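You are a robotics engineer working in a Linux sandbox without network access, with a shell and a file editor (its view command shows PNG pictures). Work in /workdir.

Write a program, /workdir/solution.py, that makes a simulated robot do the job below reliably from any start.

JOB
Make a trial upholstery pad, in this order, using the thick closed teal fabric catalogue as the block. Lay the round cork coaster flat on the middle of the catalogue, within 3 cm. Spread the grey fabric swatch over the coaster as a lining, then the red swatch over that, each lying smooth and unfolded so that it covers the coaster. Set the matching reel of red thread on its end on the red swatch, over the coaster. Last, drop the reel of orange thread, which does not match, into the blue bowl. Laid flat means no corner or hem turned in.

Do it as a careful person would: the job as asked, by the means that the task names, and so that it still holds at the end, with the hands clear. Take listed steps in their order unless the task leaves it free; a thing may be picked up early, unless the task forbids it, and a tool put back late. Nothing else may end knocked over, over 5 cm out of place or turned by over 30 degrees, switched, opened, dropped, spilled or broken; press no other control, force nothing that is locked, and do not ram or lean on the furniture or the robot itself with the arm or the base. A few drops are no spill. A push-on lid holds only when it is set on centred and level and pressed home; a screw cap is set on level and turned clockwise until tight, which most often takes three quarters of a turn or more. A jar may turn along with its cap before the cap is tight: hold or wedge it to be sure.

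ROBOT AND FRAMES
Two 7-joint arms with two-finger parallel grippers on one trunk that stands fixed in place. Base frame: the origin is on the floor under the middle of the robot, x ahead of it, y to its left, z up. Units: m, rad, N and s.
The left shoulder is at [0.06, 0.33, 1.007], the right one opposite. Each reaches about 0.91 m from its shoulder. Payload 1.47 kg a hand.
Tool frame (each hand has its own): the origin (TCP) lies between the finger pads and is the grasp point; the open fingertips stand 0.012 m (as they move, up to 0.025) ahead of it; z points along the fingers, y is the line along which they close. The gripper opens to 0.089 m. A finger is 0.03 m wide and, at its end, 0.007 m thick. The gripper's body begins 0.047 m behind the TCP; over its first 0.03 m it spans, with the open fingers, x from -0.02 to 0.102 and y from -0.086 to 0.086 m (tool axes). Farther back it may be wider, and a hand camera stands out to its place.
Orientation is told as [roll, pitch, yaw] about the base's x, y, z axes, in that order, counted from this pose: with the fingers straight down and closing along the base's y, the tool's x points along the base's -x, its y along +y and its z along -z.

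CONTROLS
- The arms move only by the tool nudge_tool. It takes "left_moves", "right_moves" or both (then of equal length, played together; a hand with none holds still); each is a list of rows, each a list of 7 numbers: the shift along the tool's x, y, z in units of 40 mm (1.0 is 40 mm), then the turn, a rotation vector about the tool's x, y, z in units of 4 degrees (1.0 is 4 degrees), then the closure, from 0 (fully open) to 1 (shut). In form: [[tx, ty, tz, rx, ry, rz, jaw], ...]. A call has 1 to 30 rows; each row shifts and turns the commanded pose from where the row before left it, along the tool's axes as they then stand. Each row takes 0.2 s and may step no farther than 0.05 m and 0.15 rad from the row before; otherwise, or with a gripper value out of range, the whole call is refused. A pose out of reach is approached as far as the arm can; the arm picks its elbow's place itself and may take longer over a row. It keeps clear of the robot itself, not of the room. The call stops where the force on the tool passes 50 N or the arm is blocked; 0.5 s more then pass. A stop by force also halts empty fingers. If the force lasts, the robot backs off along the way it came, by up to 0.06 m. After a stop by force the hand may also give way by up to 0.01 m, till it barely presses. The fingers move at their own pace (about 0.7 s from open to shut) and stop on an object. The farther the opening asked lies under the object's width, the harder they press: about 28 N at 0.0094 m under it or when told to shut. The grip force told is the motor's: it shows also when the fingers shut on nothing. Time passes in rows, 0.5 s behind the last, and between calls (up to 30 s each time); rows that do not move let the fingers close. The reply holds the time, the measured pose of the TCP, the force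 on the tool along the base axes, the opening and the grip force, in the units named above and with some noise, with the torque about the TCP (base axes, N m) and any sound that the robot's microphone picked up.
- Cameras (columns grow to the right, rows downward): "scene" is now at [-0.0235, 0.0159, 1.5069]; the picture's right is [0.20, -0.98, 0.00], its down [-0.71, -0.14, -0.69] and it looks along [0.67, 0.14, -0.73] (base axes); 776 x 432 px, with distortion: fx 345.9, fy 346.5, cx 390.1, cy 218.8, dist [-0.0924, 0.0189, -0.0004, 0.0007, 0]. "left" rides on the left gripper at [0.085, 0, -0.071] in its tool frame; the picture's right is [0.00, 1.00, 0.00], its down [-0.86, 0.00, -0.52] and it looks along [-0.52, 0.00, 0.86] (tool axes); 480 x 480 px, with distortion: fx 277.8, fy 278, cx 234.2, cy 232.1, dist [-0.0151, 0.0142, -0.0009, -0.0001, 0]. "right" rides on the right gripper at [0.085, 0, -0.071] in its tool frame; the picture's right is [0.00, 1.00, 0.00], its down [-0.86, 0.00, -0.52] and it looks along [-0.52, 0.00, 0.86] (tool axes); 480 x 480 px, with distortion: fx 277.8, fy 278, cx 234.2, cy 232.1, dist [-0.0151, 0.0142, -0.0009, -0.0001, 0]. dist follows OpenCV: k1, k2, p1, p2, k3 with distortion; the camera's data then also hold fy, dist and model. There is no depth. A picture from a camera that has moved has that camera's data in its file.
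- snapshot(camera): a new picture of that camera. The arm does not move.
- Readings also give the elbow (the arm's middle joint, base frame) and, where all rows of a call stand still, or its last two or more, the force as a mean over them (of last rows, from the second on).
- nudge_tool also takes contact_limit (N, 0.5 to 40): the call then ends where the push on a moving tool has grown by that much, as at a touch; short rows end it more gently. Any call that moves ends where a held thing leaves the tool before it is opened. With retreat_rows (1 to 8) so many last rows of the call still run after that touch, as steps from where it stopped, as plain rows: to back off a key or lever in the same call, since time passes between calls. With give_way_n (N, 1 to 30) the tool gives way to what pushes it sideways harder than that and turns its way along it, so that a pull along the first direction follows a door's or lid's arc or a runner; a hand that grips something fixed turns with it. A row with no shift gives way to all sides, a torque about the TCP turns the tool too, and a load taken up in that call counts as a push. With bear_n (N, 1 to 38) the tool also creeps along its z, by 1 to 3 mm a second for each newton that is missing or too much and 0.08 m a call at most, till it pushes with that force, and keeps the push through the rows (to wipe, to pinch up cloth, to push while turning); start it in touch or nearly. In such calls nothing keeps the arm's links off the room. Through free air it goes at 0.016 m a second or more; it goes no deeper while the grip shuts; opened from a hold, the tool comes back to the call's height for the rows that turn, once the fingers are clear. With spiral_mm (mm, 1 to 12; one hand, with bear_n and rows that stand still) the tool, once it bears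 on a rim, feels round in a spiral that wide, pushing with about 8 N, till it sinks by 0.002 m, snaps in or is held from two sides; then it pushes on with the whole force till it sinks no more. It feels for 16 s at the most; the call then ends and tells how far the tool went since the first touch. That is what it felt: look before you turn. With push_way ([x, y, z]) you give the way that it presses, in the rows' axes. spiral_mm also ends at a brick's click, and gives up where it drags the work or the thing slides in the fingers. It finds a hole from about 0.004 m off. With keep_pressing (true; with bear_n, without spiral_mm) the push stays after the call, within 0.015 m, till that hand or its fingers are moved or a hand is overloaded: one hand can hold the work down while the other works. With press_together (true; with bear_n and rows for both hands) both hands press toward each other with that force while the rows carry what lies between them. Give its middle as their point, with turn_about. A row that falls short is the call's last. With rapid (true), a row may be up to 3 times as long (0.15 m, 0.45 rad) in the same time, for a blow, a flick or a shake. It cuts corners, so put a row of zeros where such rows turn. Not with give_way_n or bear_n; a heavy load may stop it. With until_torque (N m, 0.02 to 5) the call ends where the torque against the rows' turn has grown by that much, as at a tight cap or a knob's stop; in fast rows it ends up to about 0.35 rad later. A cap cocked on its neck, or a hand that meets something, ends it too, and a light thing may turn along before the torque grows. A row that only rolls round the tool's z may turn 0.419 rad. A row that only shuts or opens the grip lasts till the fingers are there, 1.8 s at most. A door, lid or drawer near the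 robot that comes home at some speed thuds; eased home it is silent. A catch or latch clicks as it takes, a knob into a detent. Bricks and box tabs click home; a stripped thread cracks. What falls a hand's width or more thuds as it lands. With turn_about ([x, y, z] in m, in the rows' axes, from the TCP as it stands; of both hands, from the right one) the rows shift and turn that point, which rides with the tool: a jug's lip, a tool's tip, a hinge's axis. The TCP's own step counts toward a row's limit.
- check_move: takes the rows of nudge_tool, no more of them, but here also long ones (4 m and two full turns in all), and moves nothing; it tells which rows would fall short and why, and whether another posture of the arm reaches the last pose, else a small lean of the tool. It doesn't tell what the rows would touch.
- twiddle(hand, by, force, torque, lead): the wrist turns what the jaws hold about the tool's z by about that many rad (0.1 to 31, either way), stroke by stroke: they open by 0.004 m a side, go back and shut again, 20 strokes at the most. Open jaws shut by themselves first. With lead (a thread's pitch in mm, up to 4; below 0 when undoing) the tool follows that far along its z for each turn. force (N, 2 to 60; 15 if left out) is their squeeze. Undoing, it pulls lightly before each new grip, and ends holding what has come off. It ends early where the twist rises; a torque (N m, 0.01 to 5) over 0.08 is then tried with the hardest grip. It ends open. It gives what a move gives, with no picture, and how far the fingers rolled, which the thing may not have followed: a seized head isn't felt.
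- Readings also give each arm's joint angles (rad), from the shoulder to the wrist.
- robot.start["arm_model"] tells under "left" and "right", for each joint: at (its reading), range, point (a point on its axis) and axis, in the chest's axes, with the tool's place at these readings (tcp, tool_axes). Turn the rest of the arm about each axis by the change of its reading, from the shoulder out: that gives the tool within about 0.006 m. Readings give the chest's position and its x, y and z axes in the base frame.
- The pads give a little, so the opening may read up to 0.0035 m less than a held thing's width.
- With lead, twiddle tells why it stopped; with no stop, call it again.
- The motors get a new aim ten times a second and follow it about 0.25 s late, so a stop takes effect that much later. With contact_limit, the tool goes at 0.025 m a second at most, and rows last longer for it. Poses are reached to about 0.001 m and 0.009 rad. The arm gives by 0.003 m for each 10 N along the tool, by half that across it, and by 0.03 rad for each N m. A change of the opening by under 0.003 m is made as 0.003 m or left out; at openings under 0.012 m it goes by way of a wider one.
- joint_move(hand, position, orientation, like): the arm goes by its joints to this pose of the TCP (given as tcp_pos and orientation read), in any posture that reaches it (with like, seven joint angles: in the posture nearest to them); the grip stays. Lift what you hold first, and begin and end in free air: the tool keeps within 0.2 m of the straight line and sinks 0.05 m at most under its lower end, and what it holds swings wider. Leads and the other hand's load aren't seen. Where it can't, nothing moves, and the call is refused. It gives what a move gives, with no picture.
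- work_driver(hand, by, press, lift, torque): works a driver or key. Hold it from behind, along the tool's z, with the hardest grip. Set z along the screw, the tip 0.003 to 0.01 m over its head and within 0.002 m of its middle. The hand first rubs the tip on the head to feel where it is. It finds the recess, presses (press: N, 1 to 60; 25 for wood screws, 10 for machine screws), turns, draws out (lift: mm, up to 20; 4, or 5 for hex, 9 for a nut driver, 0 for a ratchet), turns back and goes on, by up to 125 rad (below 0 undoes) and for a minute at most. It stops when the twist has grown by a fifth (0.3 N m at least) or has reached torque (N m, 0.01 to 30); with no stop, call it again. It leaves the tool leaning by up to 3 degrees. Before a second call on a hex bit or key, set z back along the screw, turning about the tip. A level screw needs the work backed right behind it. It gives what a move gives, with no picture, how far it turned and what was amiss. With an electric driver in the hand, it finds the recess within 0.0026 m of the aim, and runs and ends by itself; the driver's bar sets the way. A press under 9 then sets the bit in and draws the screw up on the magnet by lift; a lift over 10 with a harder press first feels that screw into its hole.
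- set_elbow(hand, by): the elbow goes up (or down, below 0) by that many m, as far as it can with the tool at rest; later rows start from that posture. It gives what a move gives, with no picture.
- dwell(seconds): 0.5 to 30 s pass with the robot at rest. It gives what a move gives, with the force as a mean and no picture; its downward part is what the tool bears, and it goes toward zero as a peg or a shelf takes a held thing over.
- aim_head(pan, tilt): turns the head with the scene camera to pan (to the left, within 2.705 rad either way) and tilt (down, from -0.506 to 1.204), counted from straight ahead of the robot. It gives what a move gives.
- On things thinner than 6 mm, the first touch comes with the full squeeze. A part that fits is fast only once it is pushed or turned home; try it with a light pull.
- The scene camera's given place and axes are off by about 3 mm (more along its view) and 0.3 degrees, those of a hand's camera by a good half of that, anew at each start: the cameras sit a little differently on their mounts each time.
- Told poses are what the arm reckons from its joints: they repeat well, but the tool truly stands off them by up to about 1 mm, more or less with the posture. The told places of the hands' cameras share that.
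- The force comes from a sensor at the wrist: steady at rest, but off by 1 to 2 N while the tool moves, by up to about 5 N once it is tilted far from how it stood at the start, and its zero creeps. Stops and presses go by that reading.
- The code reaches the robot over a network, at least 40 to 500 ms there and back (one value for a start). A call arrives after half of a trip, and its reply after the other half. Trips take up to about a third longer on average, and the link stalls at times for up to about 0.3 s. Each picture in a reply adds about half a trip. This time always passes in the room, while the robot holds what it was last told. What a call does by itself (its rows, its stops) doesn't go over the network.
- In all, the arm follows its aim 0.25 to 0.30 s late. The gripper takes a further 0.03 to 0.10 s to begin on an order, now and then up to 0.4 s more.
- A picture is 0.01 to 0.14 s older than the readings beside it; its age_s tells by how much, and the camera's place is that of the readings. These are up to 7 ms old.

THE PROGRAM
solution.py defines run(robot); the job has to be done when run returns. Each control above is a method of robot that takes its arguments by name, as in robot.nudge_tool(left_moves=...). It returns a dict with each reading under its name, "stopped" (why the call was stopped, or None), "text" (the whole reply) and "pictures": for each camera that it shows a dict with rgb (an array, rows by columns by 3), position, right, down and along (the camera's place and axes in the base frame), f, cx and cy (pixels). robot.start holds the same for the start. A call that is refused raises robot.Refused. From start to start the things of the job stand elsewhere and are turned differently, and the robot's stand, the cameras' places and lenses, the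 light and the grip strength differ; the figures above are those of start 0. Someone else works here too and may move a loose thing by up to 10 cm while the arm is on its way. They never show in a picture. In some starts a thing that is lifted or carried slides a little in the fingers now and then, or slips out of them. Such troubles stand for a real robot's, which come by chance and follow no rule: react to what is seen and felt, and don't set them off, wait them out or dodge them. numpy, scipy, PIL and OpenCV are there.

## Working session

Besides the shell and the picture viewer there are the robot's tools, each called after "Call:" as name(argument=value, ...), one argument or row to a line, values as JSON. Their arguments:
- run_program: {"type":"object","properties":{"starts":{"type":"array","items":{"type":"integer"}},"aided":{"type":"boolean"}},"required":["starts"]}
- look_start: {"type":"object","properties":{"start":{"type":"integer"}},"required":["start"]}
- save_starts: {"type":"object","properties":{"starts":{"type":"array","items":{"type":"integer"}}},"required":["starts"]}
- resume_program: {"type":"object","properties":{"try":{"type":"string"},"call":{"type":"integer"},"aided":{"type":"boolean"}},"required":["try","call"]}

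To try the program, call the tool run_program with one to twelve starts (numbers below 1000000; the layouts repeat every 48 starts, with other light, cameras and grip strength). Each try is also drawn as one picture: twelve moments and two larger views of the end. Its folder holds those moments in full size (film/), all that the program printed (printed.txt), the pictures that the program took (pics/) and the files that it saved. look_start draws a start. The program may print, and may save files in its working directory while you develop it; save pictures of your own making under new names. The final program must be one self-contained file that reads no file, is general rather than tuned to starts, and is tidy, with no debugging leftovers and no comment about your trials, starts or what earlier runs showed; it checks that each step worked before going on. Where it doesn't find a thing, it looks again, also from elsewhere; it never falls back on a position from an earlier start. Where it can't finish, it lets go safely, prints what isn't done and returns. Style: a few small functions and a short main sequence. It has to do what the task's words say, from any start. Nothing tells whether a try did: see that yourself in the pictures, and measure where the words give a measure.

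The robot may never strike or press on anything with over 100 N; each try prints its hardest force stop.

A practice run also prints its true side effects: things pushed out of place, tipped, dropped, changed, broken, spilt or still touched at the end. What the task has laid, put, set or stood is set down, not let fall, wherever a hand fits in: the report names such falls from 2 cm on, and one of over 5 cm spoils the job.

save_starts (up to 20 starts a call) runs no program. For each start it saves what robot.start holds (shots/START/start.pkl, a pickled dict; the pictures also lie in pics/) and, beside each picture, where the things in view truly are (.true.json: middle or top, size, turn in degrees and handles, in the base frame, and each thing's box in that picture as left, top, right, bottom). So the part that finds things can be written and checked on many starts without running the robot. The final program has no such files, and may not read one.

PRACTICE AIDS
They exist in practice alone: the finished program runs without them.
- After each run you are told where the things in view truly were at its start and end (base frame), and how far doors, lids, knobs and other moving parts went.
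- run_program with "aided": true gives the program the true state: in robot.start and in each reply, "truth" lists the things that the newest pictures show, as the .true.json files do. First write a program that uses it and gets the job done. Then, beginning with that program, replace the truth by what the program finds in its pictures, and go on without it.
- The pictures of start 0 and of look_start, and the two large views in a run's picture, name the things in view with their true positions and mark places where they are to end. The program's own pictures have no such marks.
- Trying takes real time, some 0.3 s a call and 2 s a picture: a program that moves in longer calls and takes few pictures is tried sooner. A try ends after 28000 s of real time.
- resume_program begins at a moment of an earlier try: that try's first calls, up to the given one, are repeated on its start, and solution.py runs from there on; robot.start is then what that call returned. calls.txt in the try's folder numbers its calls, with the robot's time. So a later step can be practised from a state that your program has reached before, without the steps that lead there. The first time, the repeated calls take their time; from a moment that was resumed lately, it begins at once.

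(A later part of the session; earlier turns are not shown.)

View /workdir/view/t.jpg

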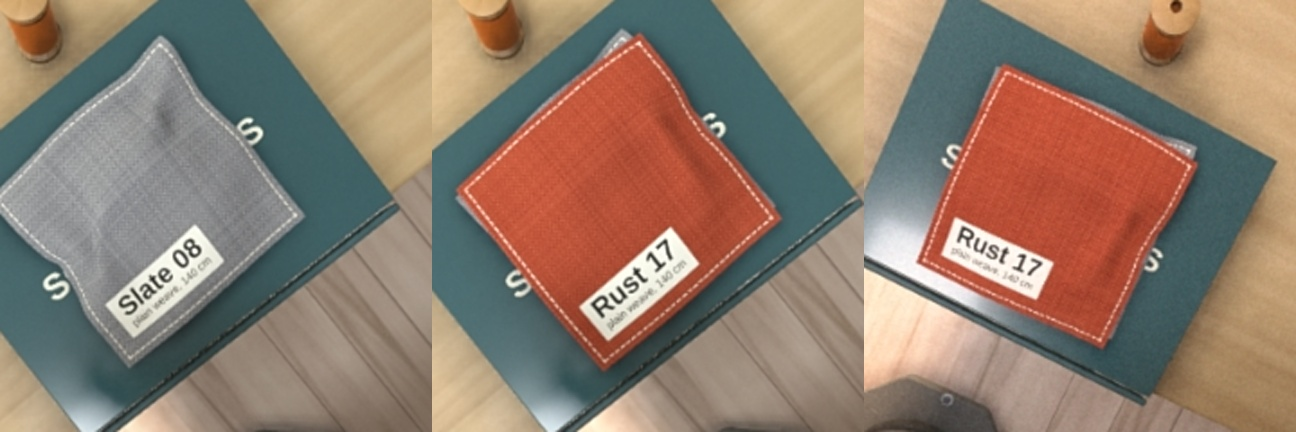

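View /workdir/view/s288.jpg

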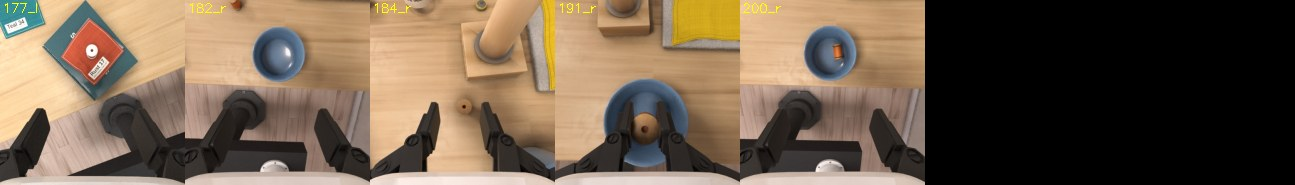

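Call:
run_program(
  starts=[300,301,302,303,304,305,306,307,308,309,310,311],
  aided=false,
)

```text
start 300: the program ran to its end; ended at 263 s after 147 calls; force stops 0; side effects: none; picture: runs/095_start300/film.png
truly, at the start (base frame, m): coaster middle [0.621, 0.377, 0.753], turned 51.0 degrees; fabric catalogue middle [0.599, -0.044, 0.764], turned 3.0 degrees; fabric swatch middle [0.846, 0.039, 0.751], its own corners [[0.779, 0.103, 0.751], [0.783, -0.026, 0.751], [0.912, -0.024, 0.751], [0.908, 0.105, 0.751]], 100% lying open; coaster top [0.621, 0.377, 0.756], turned 51.0 degrees; fabric swatch middle [0.846, -0.121, 0.751], its own corners [[0.784, -0.053, 0.752], [0.778, -0.182, 0.751], [0.907, -0.189, 0.751], [0.913, -0.06, 0.751]], 100% lying open; thread spool middle [0.754, -0.273, 0.771], turned 8.0 degrees; thread spool middle [0.546, -0.295, 0.771], turned -83.0 degrees; slop bowl middle [0.575, -0.595, 0.793], turned -74.0 degrees; fabric catalogue cover middle [0.599, -0.04, 0.776], turned to -0.0 degrees (shut 0.0, open 178.0)
truly, at the end (base frame, m): fabric catalogue middle [0.599, -0.044, 0.764], turned 3.0 degrees; fabric swatch middle [0.597, -0.043, 0.783], its own corners [[0.534, 0.024, 0.779], [0.532, -0.106, 0.779], [0.661, -0.108, 0.779], [0.66, 0.021, 0.779]], 100% lying open; coaster top [0.601, -0.043, 0.784], turned 72.0 degrees; fabric swatch middle [0.599, -0.046, 0.785], its own corners [[0.53, 0.015, 0.781], [0.541, -0.114, 0.78], [0.664, -0.107, 0.78], [0.658, 0.022, 0.78]], 100% lying open; thread spool middle [0.599, -0.04, 0.808], turned 33.0 degrees; thread spool middle [0.576, -0.597, 0.777], turned -106.0 degrees; slop bowl middle [0.575, -0.595, 0.793], turned -74.0 degrees
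truly, parts that move: fabric catalogue cover turns from 0 (shut) to 178 (open) degrees: -0 at the start, -0 to -0 on the way, -0 at the end; sewing drawer slides from 0 (shut) to 320 (open) mm: 0 at the start, 0 to 0 on the way, 0 at the end; sticky lint roll turns from 0 (shut) to 360 (open) degrees: -0 at the start, -0 to -0 on the way, -0 at the end; dial turns from 0 (shut) to 355 (open) degrees: 0 at the start, 0 to 0 on the way, 0 at the end; linen drawer slides from 0 (shut) to 320 (open) mm: 0 at the start, 0 to 0 on the way, 0 at the end; iron heat dial turns from 0 (shut) to 270 (open) degrees: 0 at the start, 0 to 0 on the way, 0 at the end

start 301: the program ran to its end; ended at 324 s after 163 calls; force stops 0; side effects: none; picture: runs/095_start301/film.png
truly, at the start (base frame, m): coaster middle [0.548, 0.523, 0.753], turned -77.0 degrees; fabric catalogue middle [0.472, 0.097, 0.764], turned 179.0 degrees; fabric swatch middle [0.746, 0.139, 0.751], its own corners [[0.679, 0.203, 0.751], [0.683, 0.074, 0.751], [0.812, 0.076, 0.751], [0.808, 0.205, 0.751]], 100% lying open; coaster top [0.548, 0.523, 0.756], turned -77.0 degrees; fabric swatch middle [0.746, -0.021, 0.751], its own corners [[0.684, 0.047, 0.752], [0.678, -0.082, 0.751], [0.807, -0.089, 0.751], [0.813, 0.04, 0.751]], 100% lying open; thread spool middle [0.642, -0.082, 0.771], turned -131.0 degrees; thread spool middle [0.499, -0.077, 0.771], turned 67.0 degrees; slop bowl middle [0.525, -0.514, 0.793], turned 54.0 degrees; fabric catalogue cover middle [0.472, 0.094, 0.776], turned to -0.0 degrees (shut 0.0, open 178.0); fabric swatch middle [0.746, 0.299, 0.751], its own corners [[0.686, 0.37, 0.751], [0.676, 0.24, 0.751], [0.805, 0.229, 0.751], [0.815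, 0.358, 0.752]], 100% lying open; fabric swatch middle [0.746, 0.459, 0.751], its own corners [[0.678, 0.522, 0.751], [0.684, 0.392, 0.751], [0.813, 0.397, 0.751], [0.807, 0.526, 0.751]], 100% lying open
truly, at the end (base frame, m): fabric catalogue middle [0.472, 0.097, 0.764], turned 179.0 degrees; fabric swatch middle [0.471, 0.098, 0.783], its own corners [[0.407, 0.164, 0.779], [0.407, 0.034, 0.779], [0.532, 0.031, 0.779], [0.536, 0.161, 0.779]], 100% lying open; coaster top [0.472, 0.097, 0.784], turned -54.0 degrees; fabric swatch middle [0.47, 0.101, 0.785], its own corners [[0.4, 0.159, 0.781], [0.414, 0.03, 0.781], [0.541, 0.044, 0.78], [0.524, 0.172, 0.779]], 100% lying open; thread spool middle [0.47, 0.096, 0.808], turned -95.0 degrees; thread spool middle [0.524, -0.513, 0.777], turned 15.0 degrees; slop bowl middle [0.525, -0.514, 0.793], turned 54.0 degrees
truly, parts that move: fabric catalogue cover turns from 0 (shut) to 178 (open) degrees: -0 at the start, -0 to -0 on the way, -0 at the end; sewing drawer slides from 0 (shut) to 320 (open) mm: 0 at the start, 0 to 0 on the way, 0 at the end; sticky lint roll turns from 0 (shut) to 360 (open) degrees: -0 at the start, -0 to -0 on the way, -0 at the end; dial turns from 0 (shut) to 355 (open) degrees: 0 at the start, 0 to 0 on the way, 0 at the end; linen drawer slides from 0 (shut) to 320 (open) mm: 0 at the start, 0 to 0 on the way, 0 at the end; iron heat dial turns from 0 (shut) to 270 (open) degrees: 0 at the start, 0 to 0 on the way, 0 at the end

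start 302: the program ran to its end; ended at 426 s after 192 calls; force stops 0; side effects: none; picture: runs/095_start302/film.png
truly, at the start (base frame, m): coaster middle [0.489, 0.301, 0.753], turned 132.0 degrees; fabric catalogue middle [0.497, 0.068, 0.764], turned 135.0 degrees; fabric swatch middle [0.746, 0.139, 0.751], its own corners [[0.679, 0.203, 0.751], [0.683, 0.074, 0.751], [0.812, 0.076, 0.751], [0.808, 0.205, 0.751]], 100% lying open; coaster top [0.489, 0.301, 0.756], turned 132.0 degrees; fabric swatch middle [0.746, -0.021, 0.751], its own corners [[0.684, 0.048, 0.752], [0.678, -0.082, 0.751], [0.807, -0.089, 0.751], [0.813, 0.041, 0.751]], 100% lying open; thread spool middle [0.451, -0.125, 0.771], turned 176.0 degrees; thread spool middle [0.441, -0.271, 0.771], turned -29.0 degrees; slop bowl middle [0.516, -0.535, 0.793], turned 156.0 degrees; fabric catalogue cover middle [0.495, 0.066, 0.776], turned to -0.0 degrees (shut 0.0, open 178.0); spare sofa leg middle [0.75, -0.21, 0.879], turned -86.0 degrees; spare corner block middle [0.75, -0.21, 0.769], turned -86.0 degrees
truly, at the end (base frame, m): fabric catalogue middle [0.497, 0.068, 0.764], turned 135.0 degrees; fabric swatch middle [0.5, 0.066, 0.783], its own corners [[0.509, 0.156, 0.779], [0.41, 0.072, 0.779], [0.495, -0.025, 0.779], [0.589, 0.064, 0.779]], 100% lying open; coaster top [0.495, 0.068, 0.784], turned 152.0 degrees; fabric swatch middle [0.492, 0.065, 0.786], its own corners [[0.401, 0.053, 0.779], [0.506, -0.023, 0.781], [0.581, 0.076, 0.78], [0.481, 0.154, 0.779]], 100% lying open; thread spool middle [0.492, 0.072, 0.808], turned -165.0 degrees; thread spool middle [0.514, -0.532, 0.777], turned -86.0 degrees; slop bowl middle [0.516, -0.535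, 0.793], turned 156.0 degrees
truly, parts that move: fabric catalogue cover turns from 0 (shut) to 178 (open) degrees: -0 at the start, -0 to -0 on the way, -0 at the end; sewing drawer slides from 0 (shut) to 320 (open) mm: 0 at the start, 0 to 0 on the way, 0 at the end; sticky lint roll turns from 0 (shut) to 360 (open) degrees: -0 at the start, -0 to -0 on the way, -0 at the end; dial turns from 0 (shut) to 355 (open) degrees: 0 at the start, 0 to 0 on the way, 0 at the end; linen drawer slides from 0 (shut) to 320 (open) mm: 0 at the start, 0 to 0 on the way, 0 at the end; iron heat dial turns from 0 (shut) to 270 (open) degrees: 0 at the start, 0 to 0 on the way, 0 at the end

start 303: the program ran to its end; ended at 305 s after 153 calls; force stops 0; side effects: none; picture: runs/095_start303/film.png
truly, at the start (base frame, m): coaster middle [0.28, 0.565, 0.753], turned 134.0 degrees; fabric catalogue middle [0.471, 0.449, 0.764], turned -31.0 degrees; fabric swatch middle [0.535, 0.662, 0.751], its own corners [[0.442, 0.659, 0.751], [0.537, 0.571, 0.751], [0.626, 0.663, 0.751], [0.532, 0.752, 0.751]], 100% lying open; coaster top [0.28, 0.565, 0.756], turned 134.0 degrees; fabric swatch middle [0.648, 0.548, 0.751], its own corners [[0.556, 0.553, 0.752], [0.643, 0.457, 0.751], [0.74, 0.544, 0.751], [0.652, 0.639, 0.751]], 100% lying open; thread spool middle [0.377, 0.337, 0.771], turned 26.0 degrees; thread spool middle [0.578, 0.246, 0.771], turned -45.0 degrees; slop bowl middle [0.807, 0.107, 0.793], turned 171.0 degrees
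truly, at the end (base frame, m): fabric catalogue middle [0.471, 0.449, 0.764], turned -31.0 degrees; fabric swatch middle [0.479, 0.445, 0.783], its own corners [[0.395, 0.409, 0.779], [0.516, 0.363, 0.779], [0.563, 0.479, 0.779], [0.443, 0.527, 0.779]], 100% lying open; coaster top [0.472, 0.449, 0.784], turned 147.0 degrees; fabric swatch middle [0.48, 0.45, 0.785], its own corners [[0.395, 0.413, 0.781], [0.517, 0.368, 0.781], [0.564, 0.484, 0.78], [0.444, 0.532, 0.78]], 100% lying open; thread spool middle [0.474, 0.446, 0.808], turned -21.0 degrees; thread spool middle [0.81, 0.089, 0.77], turned -53.0 degrees; slop bowl middle [0.807, 0.107, 0.793], turned 171.0 degrees
truly, parts that move: fabric catalogue cover turns from 0 (shut) to 178 (open) degrees: -0 at the start, -0 to -0 on the way, -0 at the end; sewing drawer slides from 0 (shut) to 320 (open) mm: 0 at the start, 0 to 0 on the way, 0 at the end; dial turns from 0 (shut) to 355 (open) degrees: 0 at the start, 0 to 0 on the way, 0 at the end; sticky lint roll turns from 0 (shut) to 360 (open) degrees: -0 at the start, -0 to -0 on the way, -0 at the end; linen drawer slides from 0 (shut) to 320 (open) mm: 0 at the start, 0 to 0 on the way, 0 at the end; iron heat dial turns from 0 (shut) to 270 (open) degrees: 0 at the start, 0 to 0 on the way, 0 at the end

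start 304: the program ran to its end; ended at 290 s after 142 calls; force stops 0; side effects: none; picture: runs/095_start304/film.png
truly, at the start (base frame, m): coaster middle [0.583, 0.29, 0.753], turned -127.0 degrees; fabric catalogue middle [0.519, -0.074, 0.764], turned -75.0 degrees; fabric swatch middle [0.796, 0.039, 0.751], its own corners [[0.729, 0.103, 0.751], [0.733, -0.026, 0.751], [0.862, -0.024, 0.751], [0.858, 0.105, 0.751]], 100% lying open; coaster top [0.583, 0.29, 0.756], turned -127.0 degrees; fabric swatch middle [0.796, -0.121, 0.751], its own corners [[0.734, -0.053, 0.752], [0.728, -0.182, 0.751], [0.857, -0.189, 0.751], [0.863, -0.06, 0.751]], 100% lying open; thread spool middle [0.599, -0.262, 0.771], turned -164.0 degrees; thread spool middle [0.482, -0.29, 0.771], turned -104.0 degrees; slop bowl middle [0.56, -0.465, 0.793], turned -39.0 degrees; fabric catalogue cover middle [0.522, -0.074, 0.776], turned to -0.0 degrees (shut 0.0, open 178.0)
truly, at the end (base frame, m): fabric catalogue middle [0.519, -0.075, 0.764], turned -75.0 degrees; fabric swatch middle [0.522, -0.079, 0.783], its own corners [[0.556, 0.007, 0.779], [0.438, -0.046, 0.779], [0.491, -0.164, 0.779], [0.607, -0.107, 0.779]], 100% lying open; coaster top [0.519, -0.076, 0.784], turned -102.0 degrees; fabric swatch middle [0.516, -0.073, 0.785], its own corners [[0.44, -0.023, 0.779], [0.467, -0.149, 0.779], [0.593, -0.121, 0.78], [0.56, 0.004, 0.78]], 100% lying open; thread spool middle [0.518, -0.075, 0.808], turned -142.0 degrees; thread spool middle [0.559, -0.466, 0.777], turned -126.0 degrees; slop bowl middle [0.56, -0.465, 0.793], turned -39.0 degrees
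truly, parts that move: fabric catalogue cover turns from 0 (shut) to 178 (open) degrees: -0 at the start, -0 to -0 on the way, -0 at the end; sewing drawer slides from 0 (shut) to 320 (open) mm: 0 at the start, 0 to 0 on the way, 0 at the end; sticky lint roll turns from 0 (shut) to 360 (open) degrees: -0 at the start, -0 to -0 on the way, -0 at the end; dial turns from 0 (shut) to 355 (open) degrees: 0 at the start, 0 to 0 on the way, 0 at the end; linen drawer slides from 0 (shut) to 320 (open) mm: 0 at the start, 0 to 0 on the way, 0 at the end

start 305: the program ran to its end; ended at 443 s after 224 calls; force stops 0; side effects: none; picture: runs/095_start305/film.png
truly, at the start (base frame, m): coaster middle [0.631, 0.46, 0.753], turned -89.0 degrees; fabric catalogue middle [0.582, 0.279, 0.764], turned -3.0 degrees; fabric swatch middle [0.796, 0.139, 0.751], its own corners [[0.729, 0.203, 0.751], [0.733, 0.074, 0.751], [0.862, 0.076, 0.751], [0.858, 0.205, 0.751]], 100% lying open; coaster top [0.631, 0.46, 0.756], turned -89.0 degrees; fabric swatch middle [0.796, -0.021, 0.751], its own corners [[0.734, 0.048, 0.752], [0.728, -0.082, 0.751], [0.857, -0.089, 0.751], [0.863, 0.041, 0.751]], 100% lying open; thread spool middle [0.592, -0.128, 0.771], turned 96.0 degrees; thread spool middle [0.472, 0.014, 0.771], turned 7.0 degrees; slop bowl middle [0.602, -0.279, 0.793], turned -146.0 degrees; fabric catalogue cover middle [0.582, 0.282, 0.776], turned to -0.0 degrees (shut 0.0, open 178.0); spare sofa leg middle [0.8, -0.21, 0.879], turned -86.0 degrees
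truly, at the end (base frame, m): fabric catalogue middle [0.582, 0.279, 0.764], turned -3.0 degrees; fabric swatch middle [0.588, 0.275, 0.783], its own corners [[0.532, 0.346, 0.779], [0.519, 0.218, 0.779], [0.644, 0.203, 0.779], [0.656, 0.332, 0.779]], 100% lying open; coaster top [0.586, 0.278, 0.784], turned -59.0 degrees; fabric swatch middle [0.588, 0.277, 0.786], its own corners [[0.521, 0.337, 0.779], [0.531, 0.209, 0.78], [0.658, 0.22, 0.779], [0.64, 0.348, 0.78]], 100% lying open; thread spool middle [0.584, 0.281, 0.808], turned 155.0 degrees; thread spool middle [0.603, -0.279, 0.777], turned -11.0 degrees; slop bowl middle [0.602, -0.279, 0.793], turned -145.0 degrees
truly, parts that move: fabric catalogue cover turns from 0 (shut) to 178 (open) degrees: -0 at the start, -0 to -0 on the way, -0 at the end; sewing drawer slides from 0 (shut) to 320 (open) mm: 0 at the start, 0 to 0 on the way, 0 at the end; sticky lint roll turns from 0 (shut) to 360 (open) degrees: -0 at the start, -0 to -0 on the way, -0 at the end; dial turns from 0 (shut) to 355 (open) degrees: 0 at the start, 0 to 0 on the way, 0 at the end

start 306: the program ran to its end; ended at 335 s after 156 calls; force stops 0; side effects: none; picture: runs/095_start306/film.png
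truly, at the start (base frame, m): coaster middle [0.56, 0.315, 0.753], turned -57.0 degrees; fabric catalogue middle [0.587, -0.089, 0.764], turned 13.0 degrees; fabric swatch middle [0.796, 0.039, 0.751], its own corners [[0.729, 0.103, 0.751], [0.733, -0.026, 0.751], [0.862, -0.024, 0.751], [0.858, 0.105, 0.751]], 100% lying open; coaster top [0.56, 0.315, 0.756], turned -57.0 degrees; fabric swatch middle [0.796, -0.121, 0.751], its own corners [[0.734, -0.052, 0.752], [0.728, -0.182, 0.751], [0.857, -0.189, 0.751], [0.863, -0.059, 0.751]], 100% lying open; thread spool middle [0.693, -0.319, 0.771], turned -123.0 degrees; thread spool middle [0.612, -0.234, 0.771], turned -36.0 degrees; slop bowl middle [0.553, -0.359, 0.793], turned -11.0 degrees; fabric catalogue cover middle [0.587, -0.086, 0.776], turned to -0.0 degrees (shut 0.0, open 178.0)
truly, at the end (base frame, m): fabric catalogue middle [0.587, -0.089, 0.764], turned 13.0 degrees; fabric swatch middle [0.589, -0.088, 0.783], its own corners [[0.636, -0.01, 0.779], [0.511, -0.042, 0.779], [0.545, -0.167, 0.779], [0.668, -0.13, 0.779]], 100% lying open; coaster top [0.592, -0.089, 0.784], turned -27.0 degrees; fabric swatch middle [0.595, -0.086, 0.785], its own corners [[0.511, -0.053, 0.781], [0.564, -0.171, 0.78], [0.68, -0.116, 0.779], [0.621, -0.002, 0.779]], 100% lying open; thread spool middle [0.588, -0.086, 0.808], turned -8.0 degrees; thread spool middle [0.559, -0.356, 0.77], turned -87.0 degrees; slop bowl middle [0.553, -0.359, 0.793], turned -11.0 degrees
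truly, parts that move: fabric catalogue cover turns from 0 (shut) to 178 (open) degrees: -0 at the start, -0 to -0 on the way, -0 at the end; sewing drawer slides from 0 (shut) to 320 (open) mm: 0 at the start, 0 to 0 on the way, 0 at the end; sticky lint roll turns from 0 (shut) to 360 (open) degrees: -0 at the start, -0 to -0 on the way, -0 at the end; dial turns from 0 (shut) to 355 (open) degrees: 0 at the start, 0 to 0 on the way, 0 at the end

start 307: the program ran to its end; ended at 317 s after 163 calls; force stops 0; side effects: none; picture: runs/095_start307/film.png
truly, at the start (base frame, m): coaster middle [0.541, 0.187, 0.753], turned -146.0 degrees; fabric catalogue middle [0.621, -0.177, 0.764], turned 16.0 degrees; fabric swatch middle [0.846, 0.039, 0.751], its own corners [[0.779, 0.103, 0.751], [0.783, -0.026, 0.751], [0.912, -0.024, 0.751], [0.908, 0.105, 0.751]], 100% lying open; coaster top [0.541, 0.187, 0.756], turned -146.0 degrees; fabric swatch middle [0.846, -0.121, 0.751], its own corners [[0.784, -0.053, 0.752], [0.778, -0.182, 0.751], [0.907, -0.189, 0.751], [0.913, -0.06, 0.751]], 100% lying open; thread spool middle [0.518, -0.411, 0.771], turned -176.0 degrees; thread spool middle [0.673, -0.493, 0.771], turned 96.0 degrees; slop bowl middle [0.615, -0.636, 0.793], turned 82.0 degrees; fabric catalogue cover middle [0.62, -0.173, 0.776], turned to -0.0 degrees (shut 0.0, open 178.0)
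truly, at the end (base frame, m): fabric catalogue middle [0.621, -0.177, 0.764], turned 16.0 degrees; fabric swatch middle [0.618, -0.183, 0.783], its own corners [[0.655, -0.101, 0.779], [0.535, -0.148, 0.779], [0.584, -0.267, 0.779], [0.702, -0.213, 0.779]], 100% lying open; coaster top [0.62, -0.176, 0.784], turned -114.0 degrees; fabric swatch middle [0.627, -0.175, 0.786], its own corners [[0.538, -0.153, 0.781], [0.61, -0.261, 0.781], [0.711, -0.202, 0.779], [0.649, -0.088, 0.779]], 99% lying open; thread spool middle [0.622, -0.174, 0.808], turned -151.0 degrees; thread spool middle [0.617, -0.635, 0.777], turned 97.0 degrees; slop bowl middle [0.615, -0.636, 0.793], turned 82.0 degrees
truly, parts that move: fabric catalogue cover turns from 0 (shut) to 178 (open) degrees: -0 at the start, -0 to -0 on the way, -0 at the end; sewing drawer slides from 0 (shut) to 320 (open) mm: 0 at the start, 0 to 0 on the way, 0 at the end; sticky lint roll turns from 0 (shut) to 360 (open) degrees: -0 at the start, -0 to -0 on the way, -0 at the end; dial turns from 0 (shut) to 355 (open) degrees: 0 at the start, 0 to 0 on the way, 0 at the end; linen drawer slides from 0 (shut) to 320 (open) mm: 0 at the start, 0 to 0 on the way, 0 at the end; iron heat dial turns from 0 (shut) to 270 (open) degrees: 0 at the start, 0 to 0 on the way, 0 at the end

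start 308: the program ran to its end; ended at 312 s after 163 calls; force stops 0; side effects: none; picture: runs/095_start308/film.png
truly, at the start (base frame, m): coaster middle [0.648, 0.324, 0.753], turned 96.0 degrees; fabric catalogue middle [0.536, 0.103, 0.764], turned 91.0 degrees; fabric swatch middle [0.796, 0.089, 0.751], its own corners [[0.729, 0.153, 0.751], [0.733, 0.024, 0.751], [0.862, 0.026, 0.751], [0.858, 0.155, 0.751]], 100% lying open; coaster top [0.648, 0.324, 0.756], turned 96.0 degrees; fabric swatch middle [0.796, -0.071, 0.751], its own corners [[0.734, -0.003, 0.752], [0.728, -0.132, 0.751], [0.857, -0.139, 0.751], [0.863, -0.01, 0.751]], 100% lying open; thread spool middle [0.541, -0.263, 0.771], turned -71.0 degrees; thread spool middle [0.7, -0.251, 0.771], turned -23.0 degrees; slop bowl middle [0.523, -0.559, 0.793], turned -40.0 degrees; fabric catalogue cover middle [0.532, 0.103, 0.776], turned to -0.0 degrees (shut 0.0, open 178.0)
truly, at the end (base frame, m): fabric catalogue middle [0.536, 0.103, 0.764], turned 91.0 degrees; fabric swatch middle [0.542, 0.098, 0.783], its own corners [[0.465, 0.149, 0.779], [0.493, 0.023, 0.779], [0.615, 0.045, 0.779], [0.592, 0.172, 0.779]], 100% lying open; coaster top [0.54, 0.1, 0.784], turned 119.0 degrees; fabric swatch middle [0.538, 0.103, 0.785], its own corners [[0.479, 0.172, 0.779], [0.47, 0.043, 0.779], [0.598, 0.036, 0.781], [0.602, 0.165, 0.779]], 100% lying open; thread spool middle [0.54, 0.101, 0.808], turned -39.0 degrees; thread spool middle [0.524, -0.559, 0.777], turned -49.0 degrees; slop bowl middle [0.523, -0.559, 0.793], turned -40.0 degrees
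truly, parts that move: fabric catalogue cover turns from 0 (shut) to 178 (open) degrees: -0 at the start, -0 to -0 on the way, -0 at the end; sewing drawer slides from 0 (shut) to 320 (open) mm: 0 at the start, 0 to 0 on the way, 0 at the end; sticky lint roll turns from 0 (shut) to 360 (open) degrees: -0 at the start, -0 to -0 on the way, -0 at the end; dial turns from 0 (shut) to 355 (open) degrees: 0 at the start, 0 to 0 on the way, 0 at the end; linen drawer slides from 0 (shut) to 320 (open) mm: 0 at the start, 0 to 0 on the way, 0 at the end; iron heat dial turns from 0 (shut) to 270 (open) degrees: 0 at the start, 0 to 0 on the way, 0 at the end

start 309: the program ran to its end; ended at 284 s after 159 calls; force stops 0; side effects: none; picture: runs/095_start309/film.png
truly, at the start (base frame, m): coaster middle [0.563, 0.353, 0.753], turned 30.0 degrees; fabric catalogue middle [0.532, -0.018, 0.764], turned 63.0 degrees; fabric swatch middle [0.796, 0.089, 0.751], its own corners [[0.729, 0.153, 0.751], [0.733, 0.024, 0.751], [0.862, 0.026, 0.751], [0.858, 0.155, 0.751]], 100% lying open; coaster top [0.563, 0.353, 0.756], turned 30.0 degrees; fabric swatch middle [0.796, -0.071, 0.751], its own corners [[0.734, -0.003, 0.752], [0.728, -0.132, 0.751], [0.857, -0.139, 0.751], [0.863, -0.01, 0.751]], 100% lying open; thread spool middle [0.48, -0.23, 0.771], turned -48.0 degrees; thread spool middle [0.696, -0.206, 0.771], turned 35.0 degrees; slop bowl middle [0.616, -0.333, 0.793], turned -178.0 degrees; fabric catalogue cover middle [0.529, -0.016, 0.776], turned to -0.0 degrees (shut 0.0, open 178.0)
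truly, at the end (base frame, m): fabric catalogue middle [0.532, -0.018, 0.764], turned 63.0 degrees; fabric swatch middle [0.533, -0.022, 0.783], its own corners [[0.502, 0.065, 0.779], [0.449, -0.053, 0.779], [0.561, -0.108, 0.779], [0.618, 0.008, 0.779]], 100% lying open; coaster top [0.533, -0.02, 0.784], turned 49.0 degrees; fabric swatch middle [0.535, -0.021, 0.785], its own corners [[0.449, -0.054, 0.781], [0.568, -0.103, 0.781], [0.62, 0.01, 0.781], [0.502, 0.063, 0.781]], 100% lying open; thread spool middle [0.534, -0.02, 0.808], turned -29.0 degrees; thread spool middle [0.615, -0.336, 0.777], turned 78.0 degrees; slop bowl middle [0.616, -0.333, 0.793], turned -178.0 degrees
truly, parts that move: fabric catalogue cover turns from 0 (shut) to 178 (open) degrees: -0 at the start, -0 to -0 on the way, -0 at the end; sewing drawer slides from 0 (shut) to 320 (open) mm: 0 at the start, 0 to 0 on the way, 0 at the end; sticky lint roll turns from 0 (shut) to 360 (open) degrees: -0 at the start, -0 to -0 on the way, -0 at the end; dial turns from 0 (shut) to 355 (open) degrees: 0 at the start, 0 to 0 on the way, 0 at the end

start 310: the program ran to its end; ended at 298 s after 161 calls; force stops 0; side effects: none; picture: runs/095_start310/film.png
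truly, at the start (base frame, m): coaster middle [0.474, 0.394, 0.753], turned 37.0 degrees; fabric catalogue middle [0.501, 0.151, 0.764], turned 89.0 degrees; fabric swatch middle [0.746, 0.139, 0.751], its own corners [[0.679, 0.203, 0.751], [0.683, 0.074, 0.751], [0.812, 0.076, 0.751], [0.808, 0.205, 0.751]], 100% lying open; coaster top [0.474, 0.394, 0.756], turned 37.0 degrees; fabric swatch middle [0.746, -0.021, 0.751], its own corners [[0.684, 0.047, 0.752], [0.678, -0.082, 0.751], [0.807, -0.089, 0.751], [0.813, 0.04, 0.751]], 100% lying open; thread spool middle [0.643, -0.175, 0.771], turned -97.0 degrees; thread spool middle [0.447, -0.105, 0.771], turned 73.0 degrees; slop bowl middle [0.508, -0.493, 0.793], turned -26.0 degrees; fabric catalogue cover middle [0.497, 0.151, 0.776], turned to -0.0 degrees (shut 0.0, open 178.0)
truly, at the end (base frame, m): fabric catalogue middle [0.501, 0.151, 0.764], turned 89.0 degrees; fabric swatch middle [0.506, 0.141, 0.783], its own corners [[0.427, 0.188, 0.779], [0.461, 0.063, 0.779], [0.582, 0.092, 0.779], [0.552, 0.218, 0.779]], 100% lying open; coaster top [0.502, 0.147, 0.784], turned 60.0 degrees; fabric swatch middle [0.509, 0.142, 0.785], its own corners [[0.435, 0.197, 0.781], [0.456, 0.07, 0.781], [0.58, 0.086, 0.781], [0.562, 0.214, 0.779]], 100% lying open; thread spool middle [0.503, 0.146, 0.808], turned -51.0 degrees; thread spool middle [0.507, -0.494, 0.777], turned 26.0 degrees; slop bowl middle [0.508, -0.493, 0.793], turned -26.0 degrees
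truly, parts that move: fabric catalogue cover turns from 0 (shut) to 178 (open) degrees: -0 at the start, -0 to -0 on the way, -0 at the end; sewing drawer slides from 0 (shut) to 320 (open) mm: 0 at the start, 0 to 0 on the way, 0 at the end; sticky lint roll turns from 0 (shut) to 360 (open) degrees: -0 at the start, -0 to -0 on the way, -0 at the end; dial turns from 0 (shut) to 355 (open) degrees: 0 at the start, 0 to 0 on the way, 0 at the end; linen drawer slides from 0 (shut) to 320 (open) mm: 0 at the start, 0 to 0 on the way, 0 at the end; iron heat dial turns from 0 (shut) to 270 (open) degrees: 0 at the start, 0 to 0 on the way, 0 at the end

start 311: the program ran to its end; ended at 368 s after 180 calls; force stops 0; side effects: none; picture: runs/095_start311/film.png
truly, at the start (base frame, m): coaster middle [0.56, 0.466, 0.753], turned -94.0 degrees; fabric catalogue middle [0.556, 0.046, 0.764], turned -124.0 degrees; fabric swatch middle [0.796, 0.089, 0.751], its own corners [[0.729, 0.153, 0.751], [0.733, 0.024, 0.751], [0.862, 0.026, 0.751], [0.858, 0.155, 0.751]], 100% lying open; coaster top [0.56, 0.466, 0.756], turned -94.0 degrees; fabric swatch middle [0.796, -0.071, 0.751], its own corners [[0.734, -0.003, 0.752], [0.728, -0.132, 0.751], [0.857, -0.139, 0.751], [0.863, -0.01, 0.751]], 100% lying open; thread spool middle [0.688, -0.27, 0.771], turned 18.0 degrees; thread spool middle [0.7, -0.137, 0.771], turned -11.0 degrees; slop bowl middle [0.525, -0.366, 0.793], turned -39.0 degrees; fabric catalogue cover middle [0.559, 0.044, 0.776], turned to -0.0 degrees (shut 0.0, open 178.0)
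truly, at the end (base frame, m): fabric catalogue middle [0.556, 0.046, 0.764], turned -124.0 degrees; fabric swatch middle [0.557, 0.043, 0.783], its own corners [[0.54, 0.133, 0.779], [0.468, 0.025, 0.779], [0.577, -0.045, 0.779], [0.642, 0.066, 0.779]], 100% lying open; coaster top [0.559, 0.044, 0.784], turned -64.0 degrees; fabric swatch middle [0.561, 0.05, 0.785], its own corners [[0.472, 0.033, 0.781], [0.58, -0.038, 0.781], [0.649, 0.071, 0.78], [0.537, 0.135, 0.78]], 100% lying open; thread spool middle [0.559, 0.044, 0.808], turned 64.0 degrees; thread spool middle [0.526, -0.364, 0.777], turned -30.0 degrees; slop bowl middle [0.525, -0.366, 0.793], turned -39.0 degrees
truly, parts that move: fabric catalogue cover turns from 0 (shut) to 178 (open) degrees: -0 at the start, -0 to -0 on the way, -0 at the end; sewing drawer slides from 0 (shut) to 320 (open) mm: 0 at the start, 0 to 0 on the way, 0 at the end; sticky lint roll turns from 0 (shut) to 360 (open) degrees: -0 at the start, -0 to -0 on the way, -0 at the end; dial turns from 0 (shut) to 355 (open) degrees: 0 at the start, 0 to 0 on the way, 0 at the end; linen drawer slides from 0 (shut) to 320 (open) mm: 0 at the start, 0 to 0 on the way, 0 at the end
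```

```bash
cd /workdir && cat runs/095_*/printed.txt; python3 tools/pads.py 095
```

```text
(no output)
```

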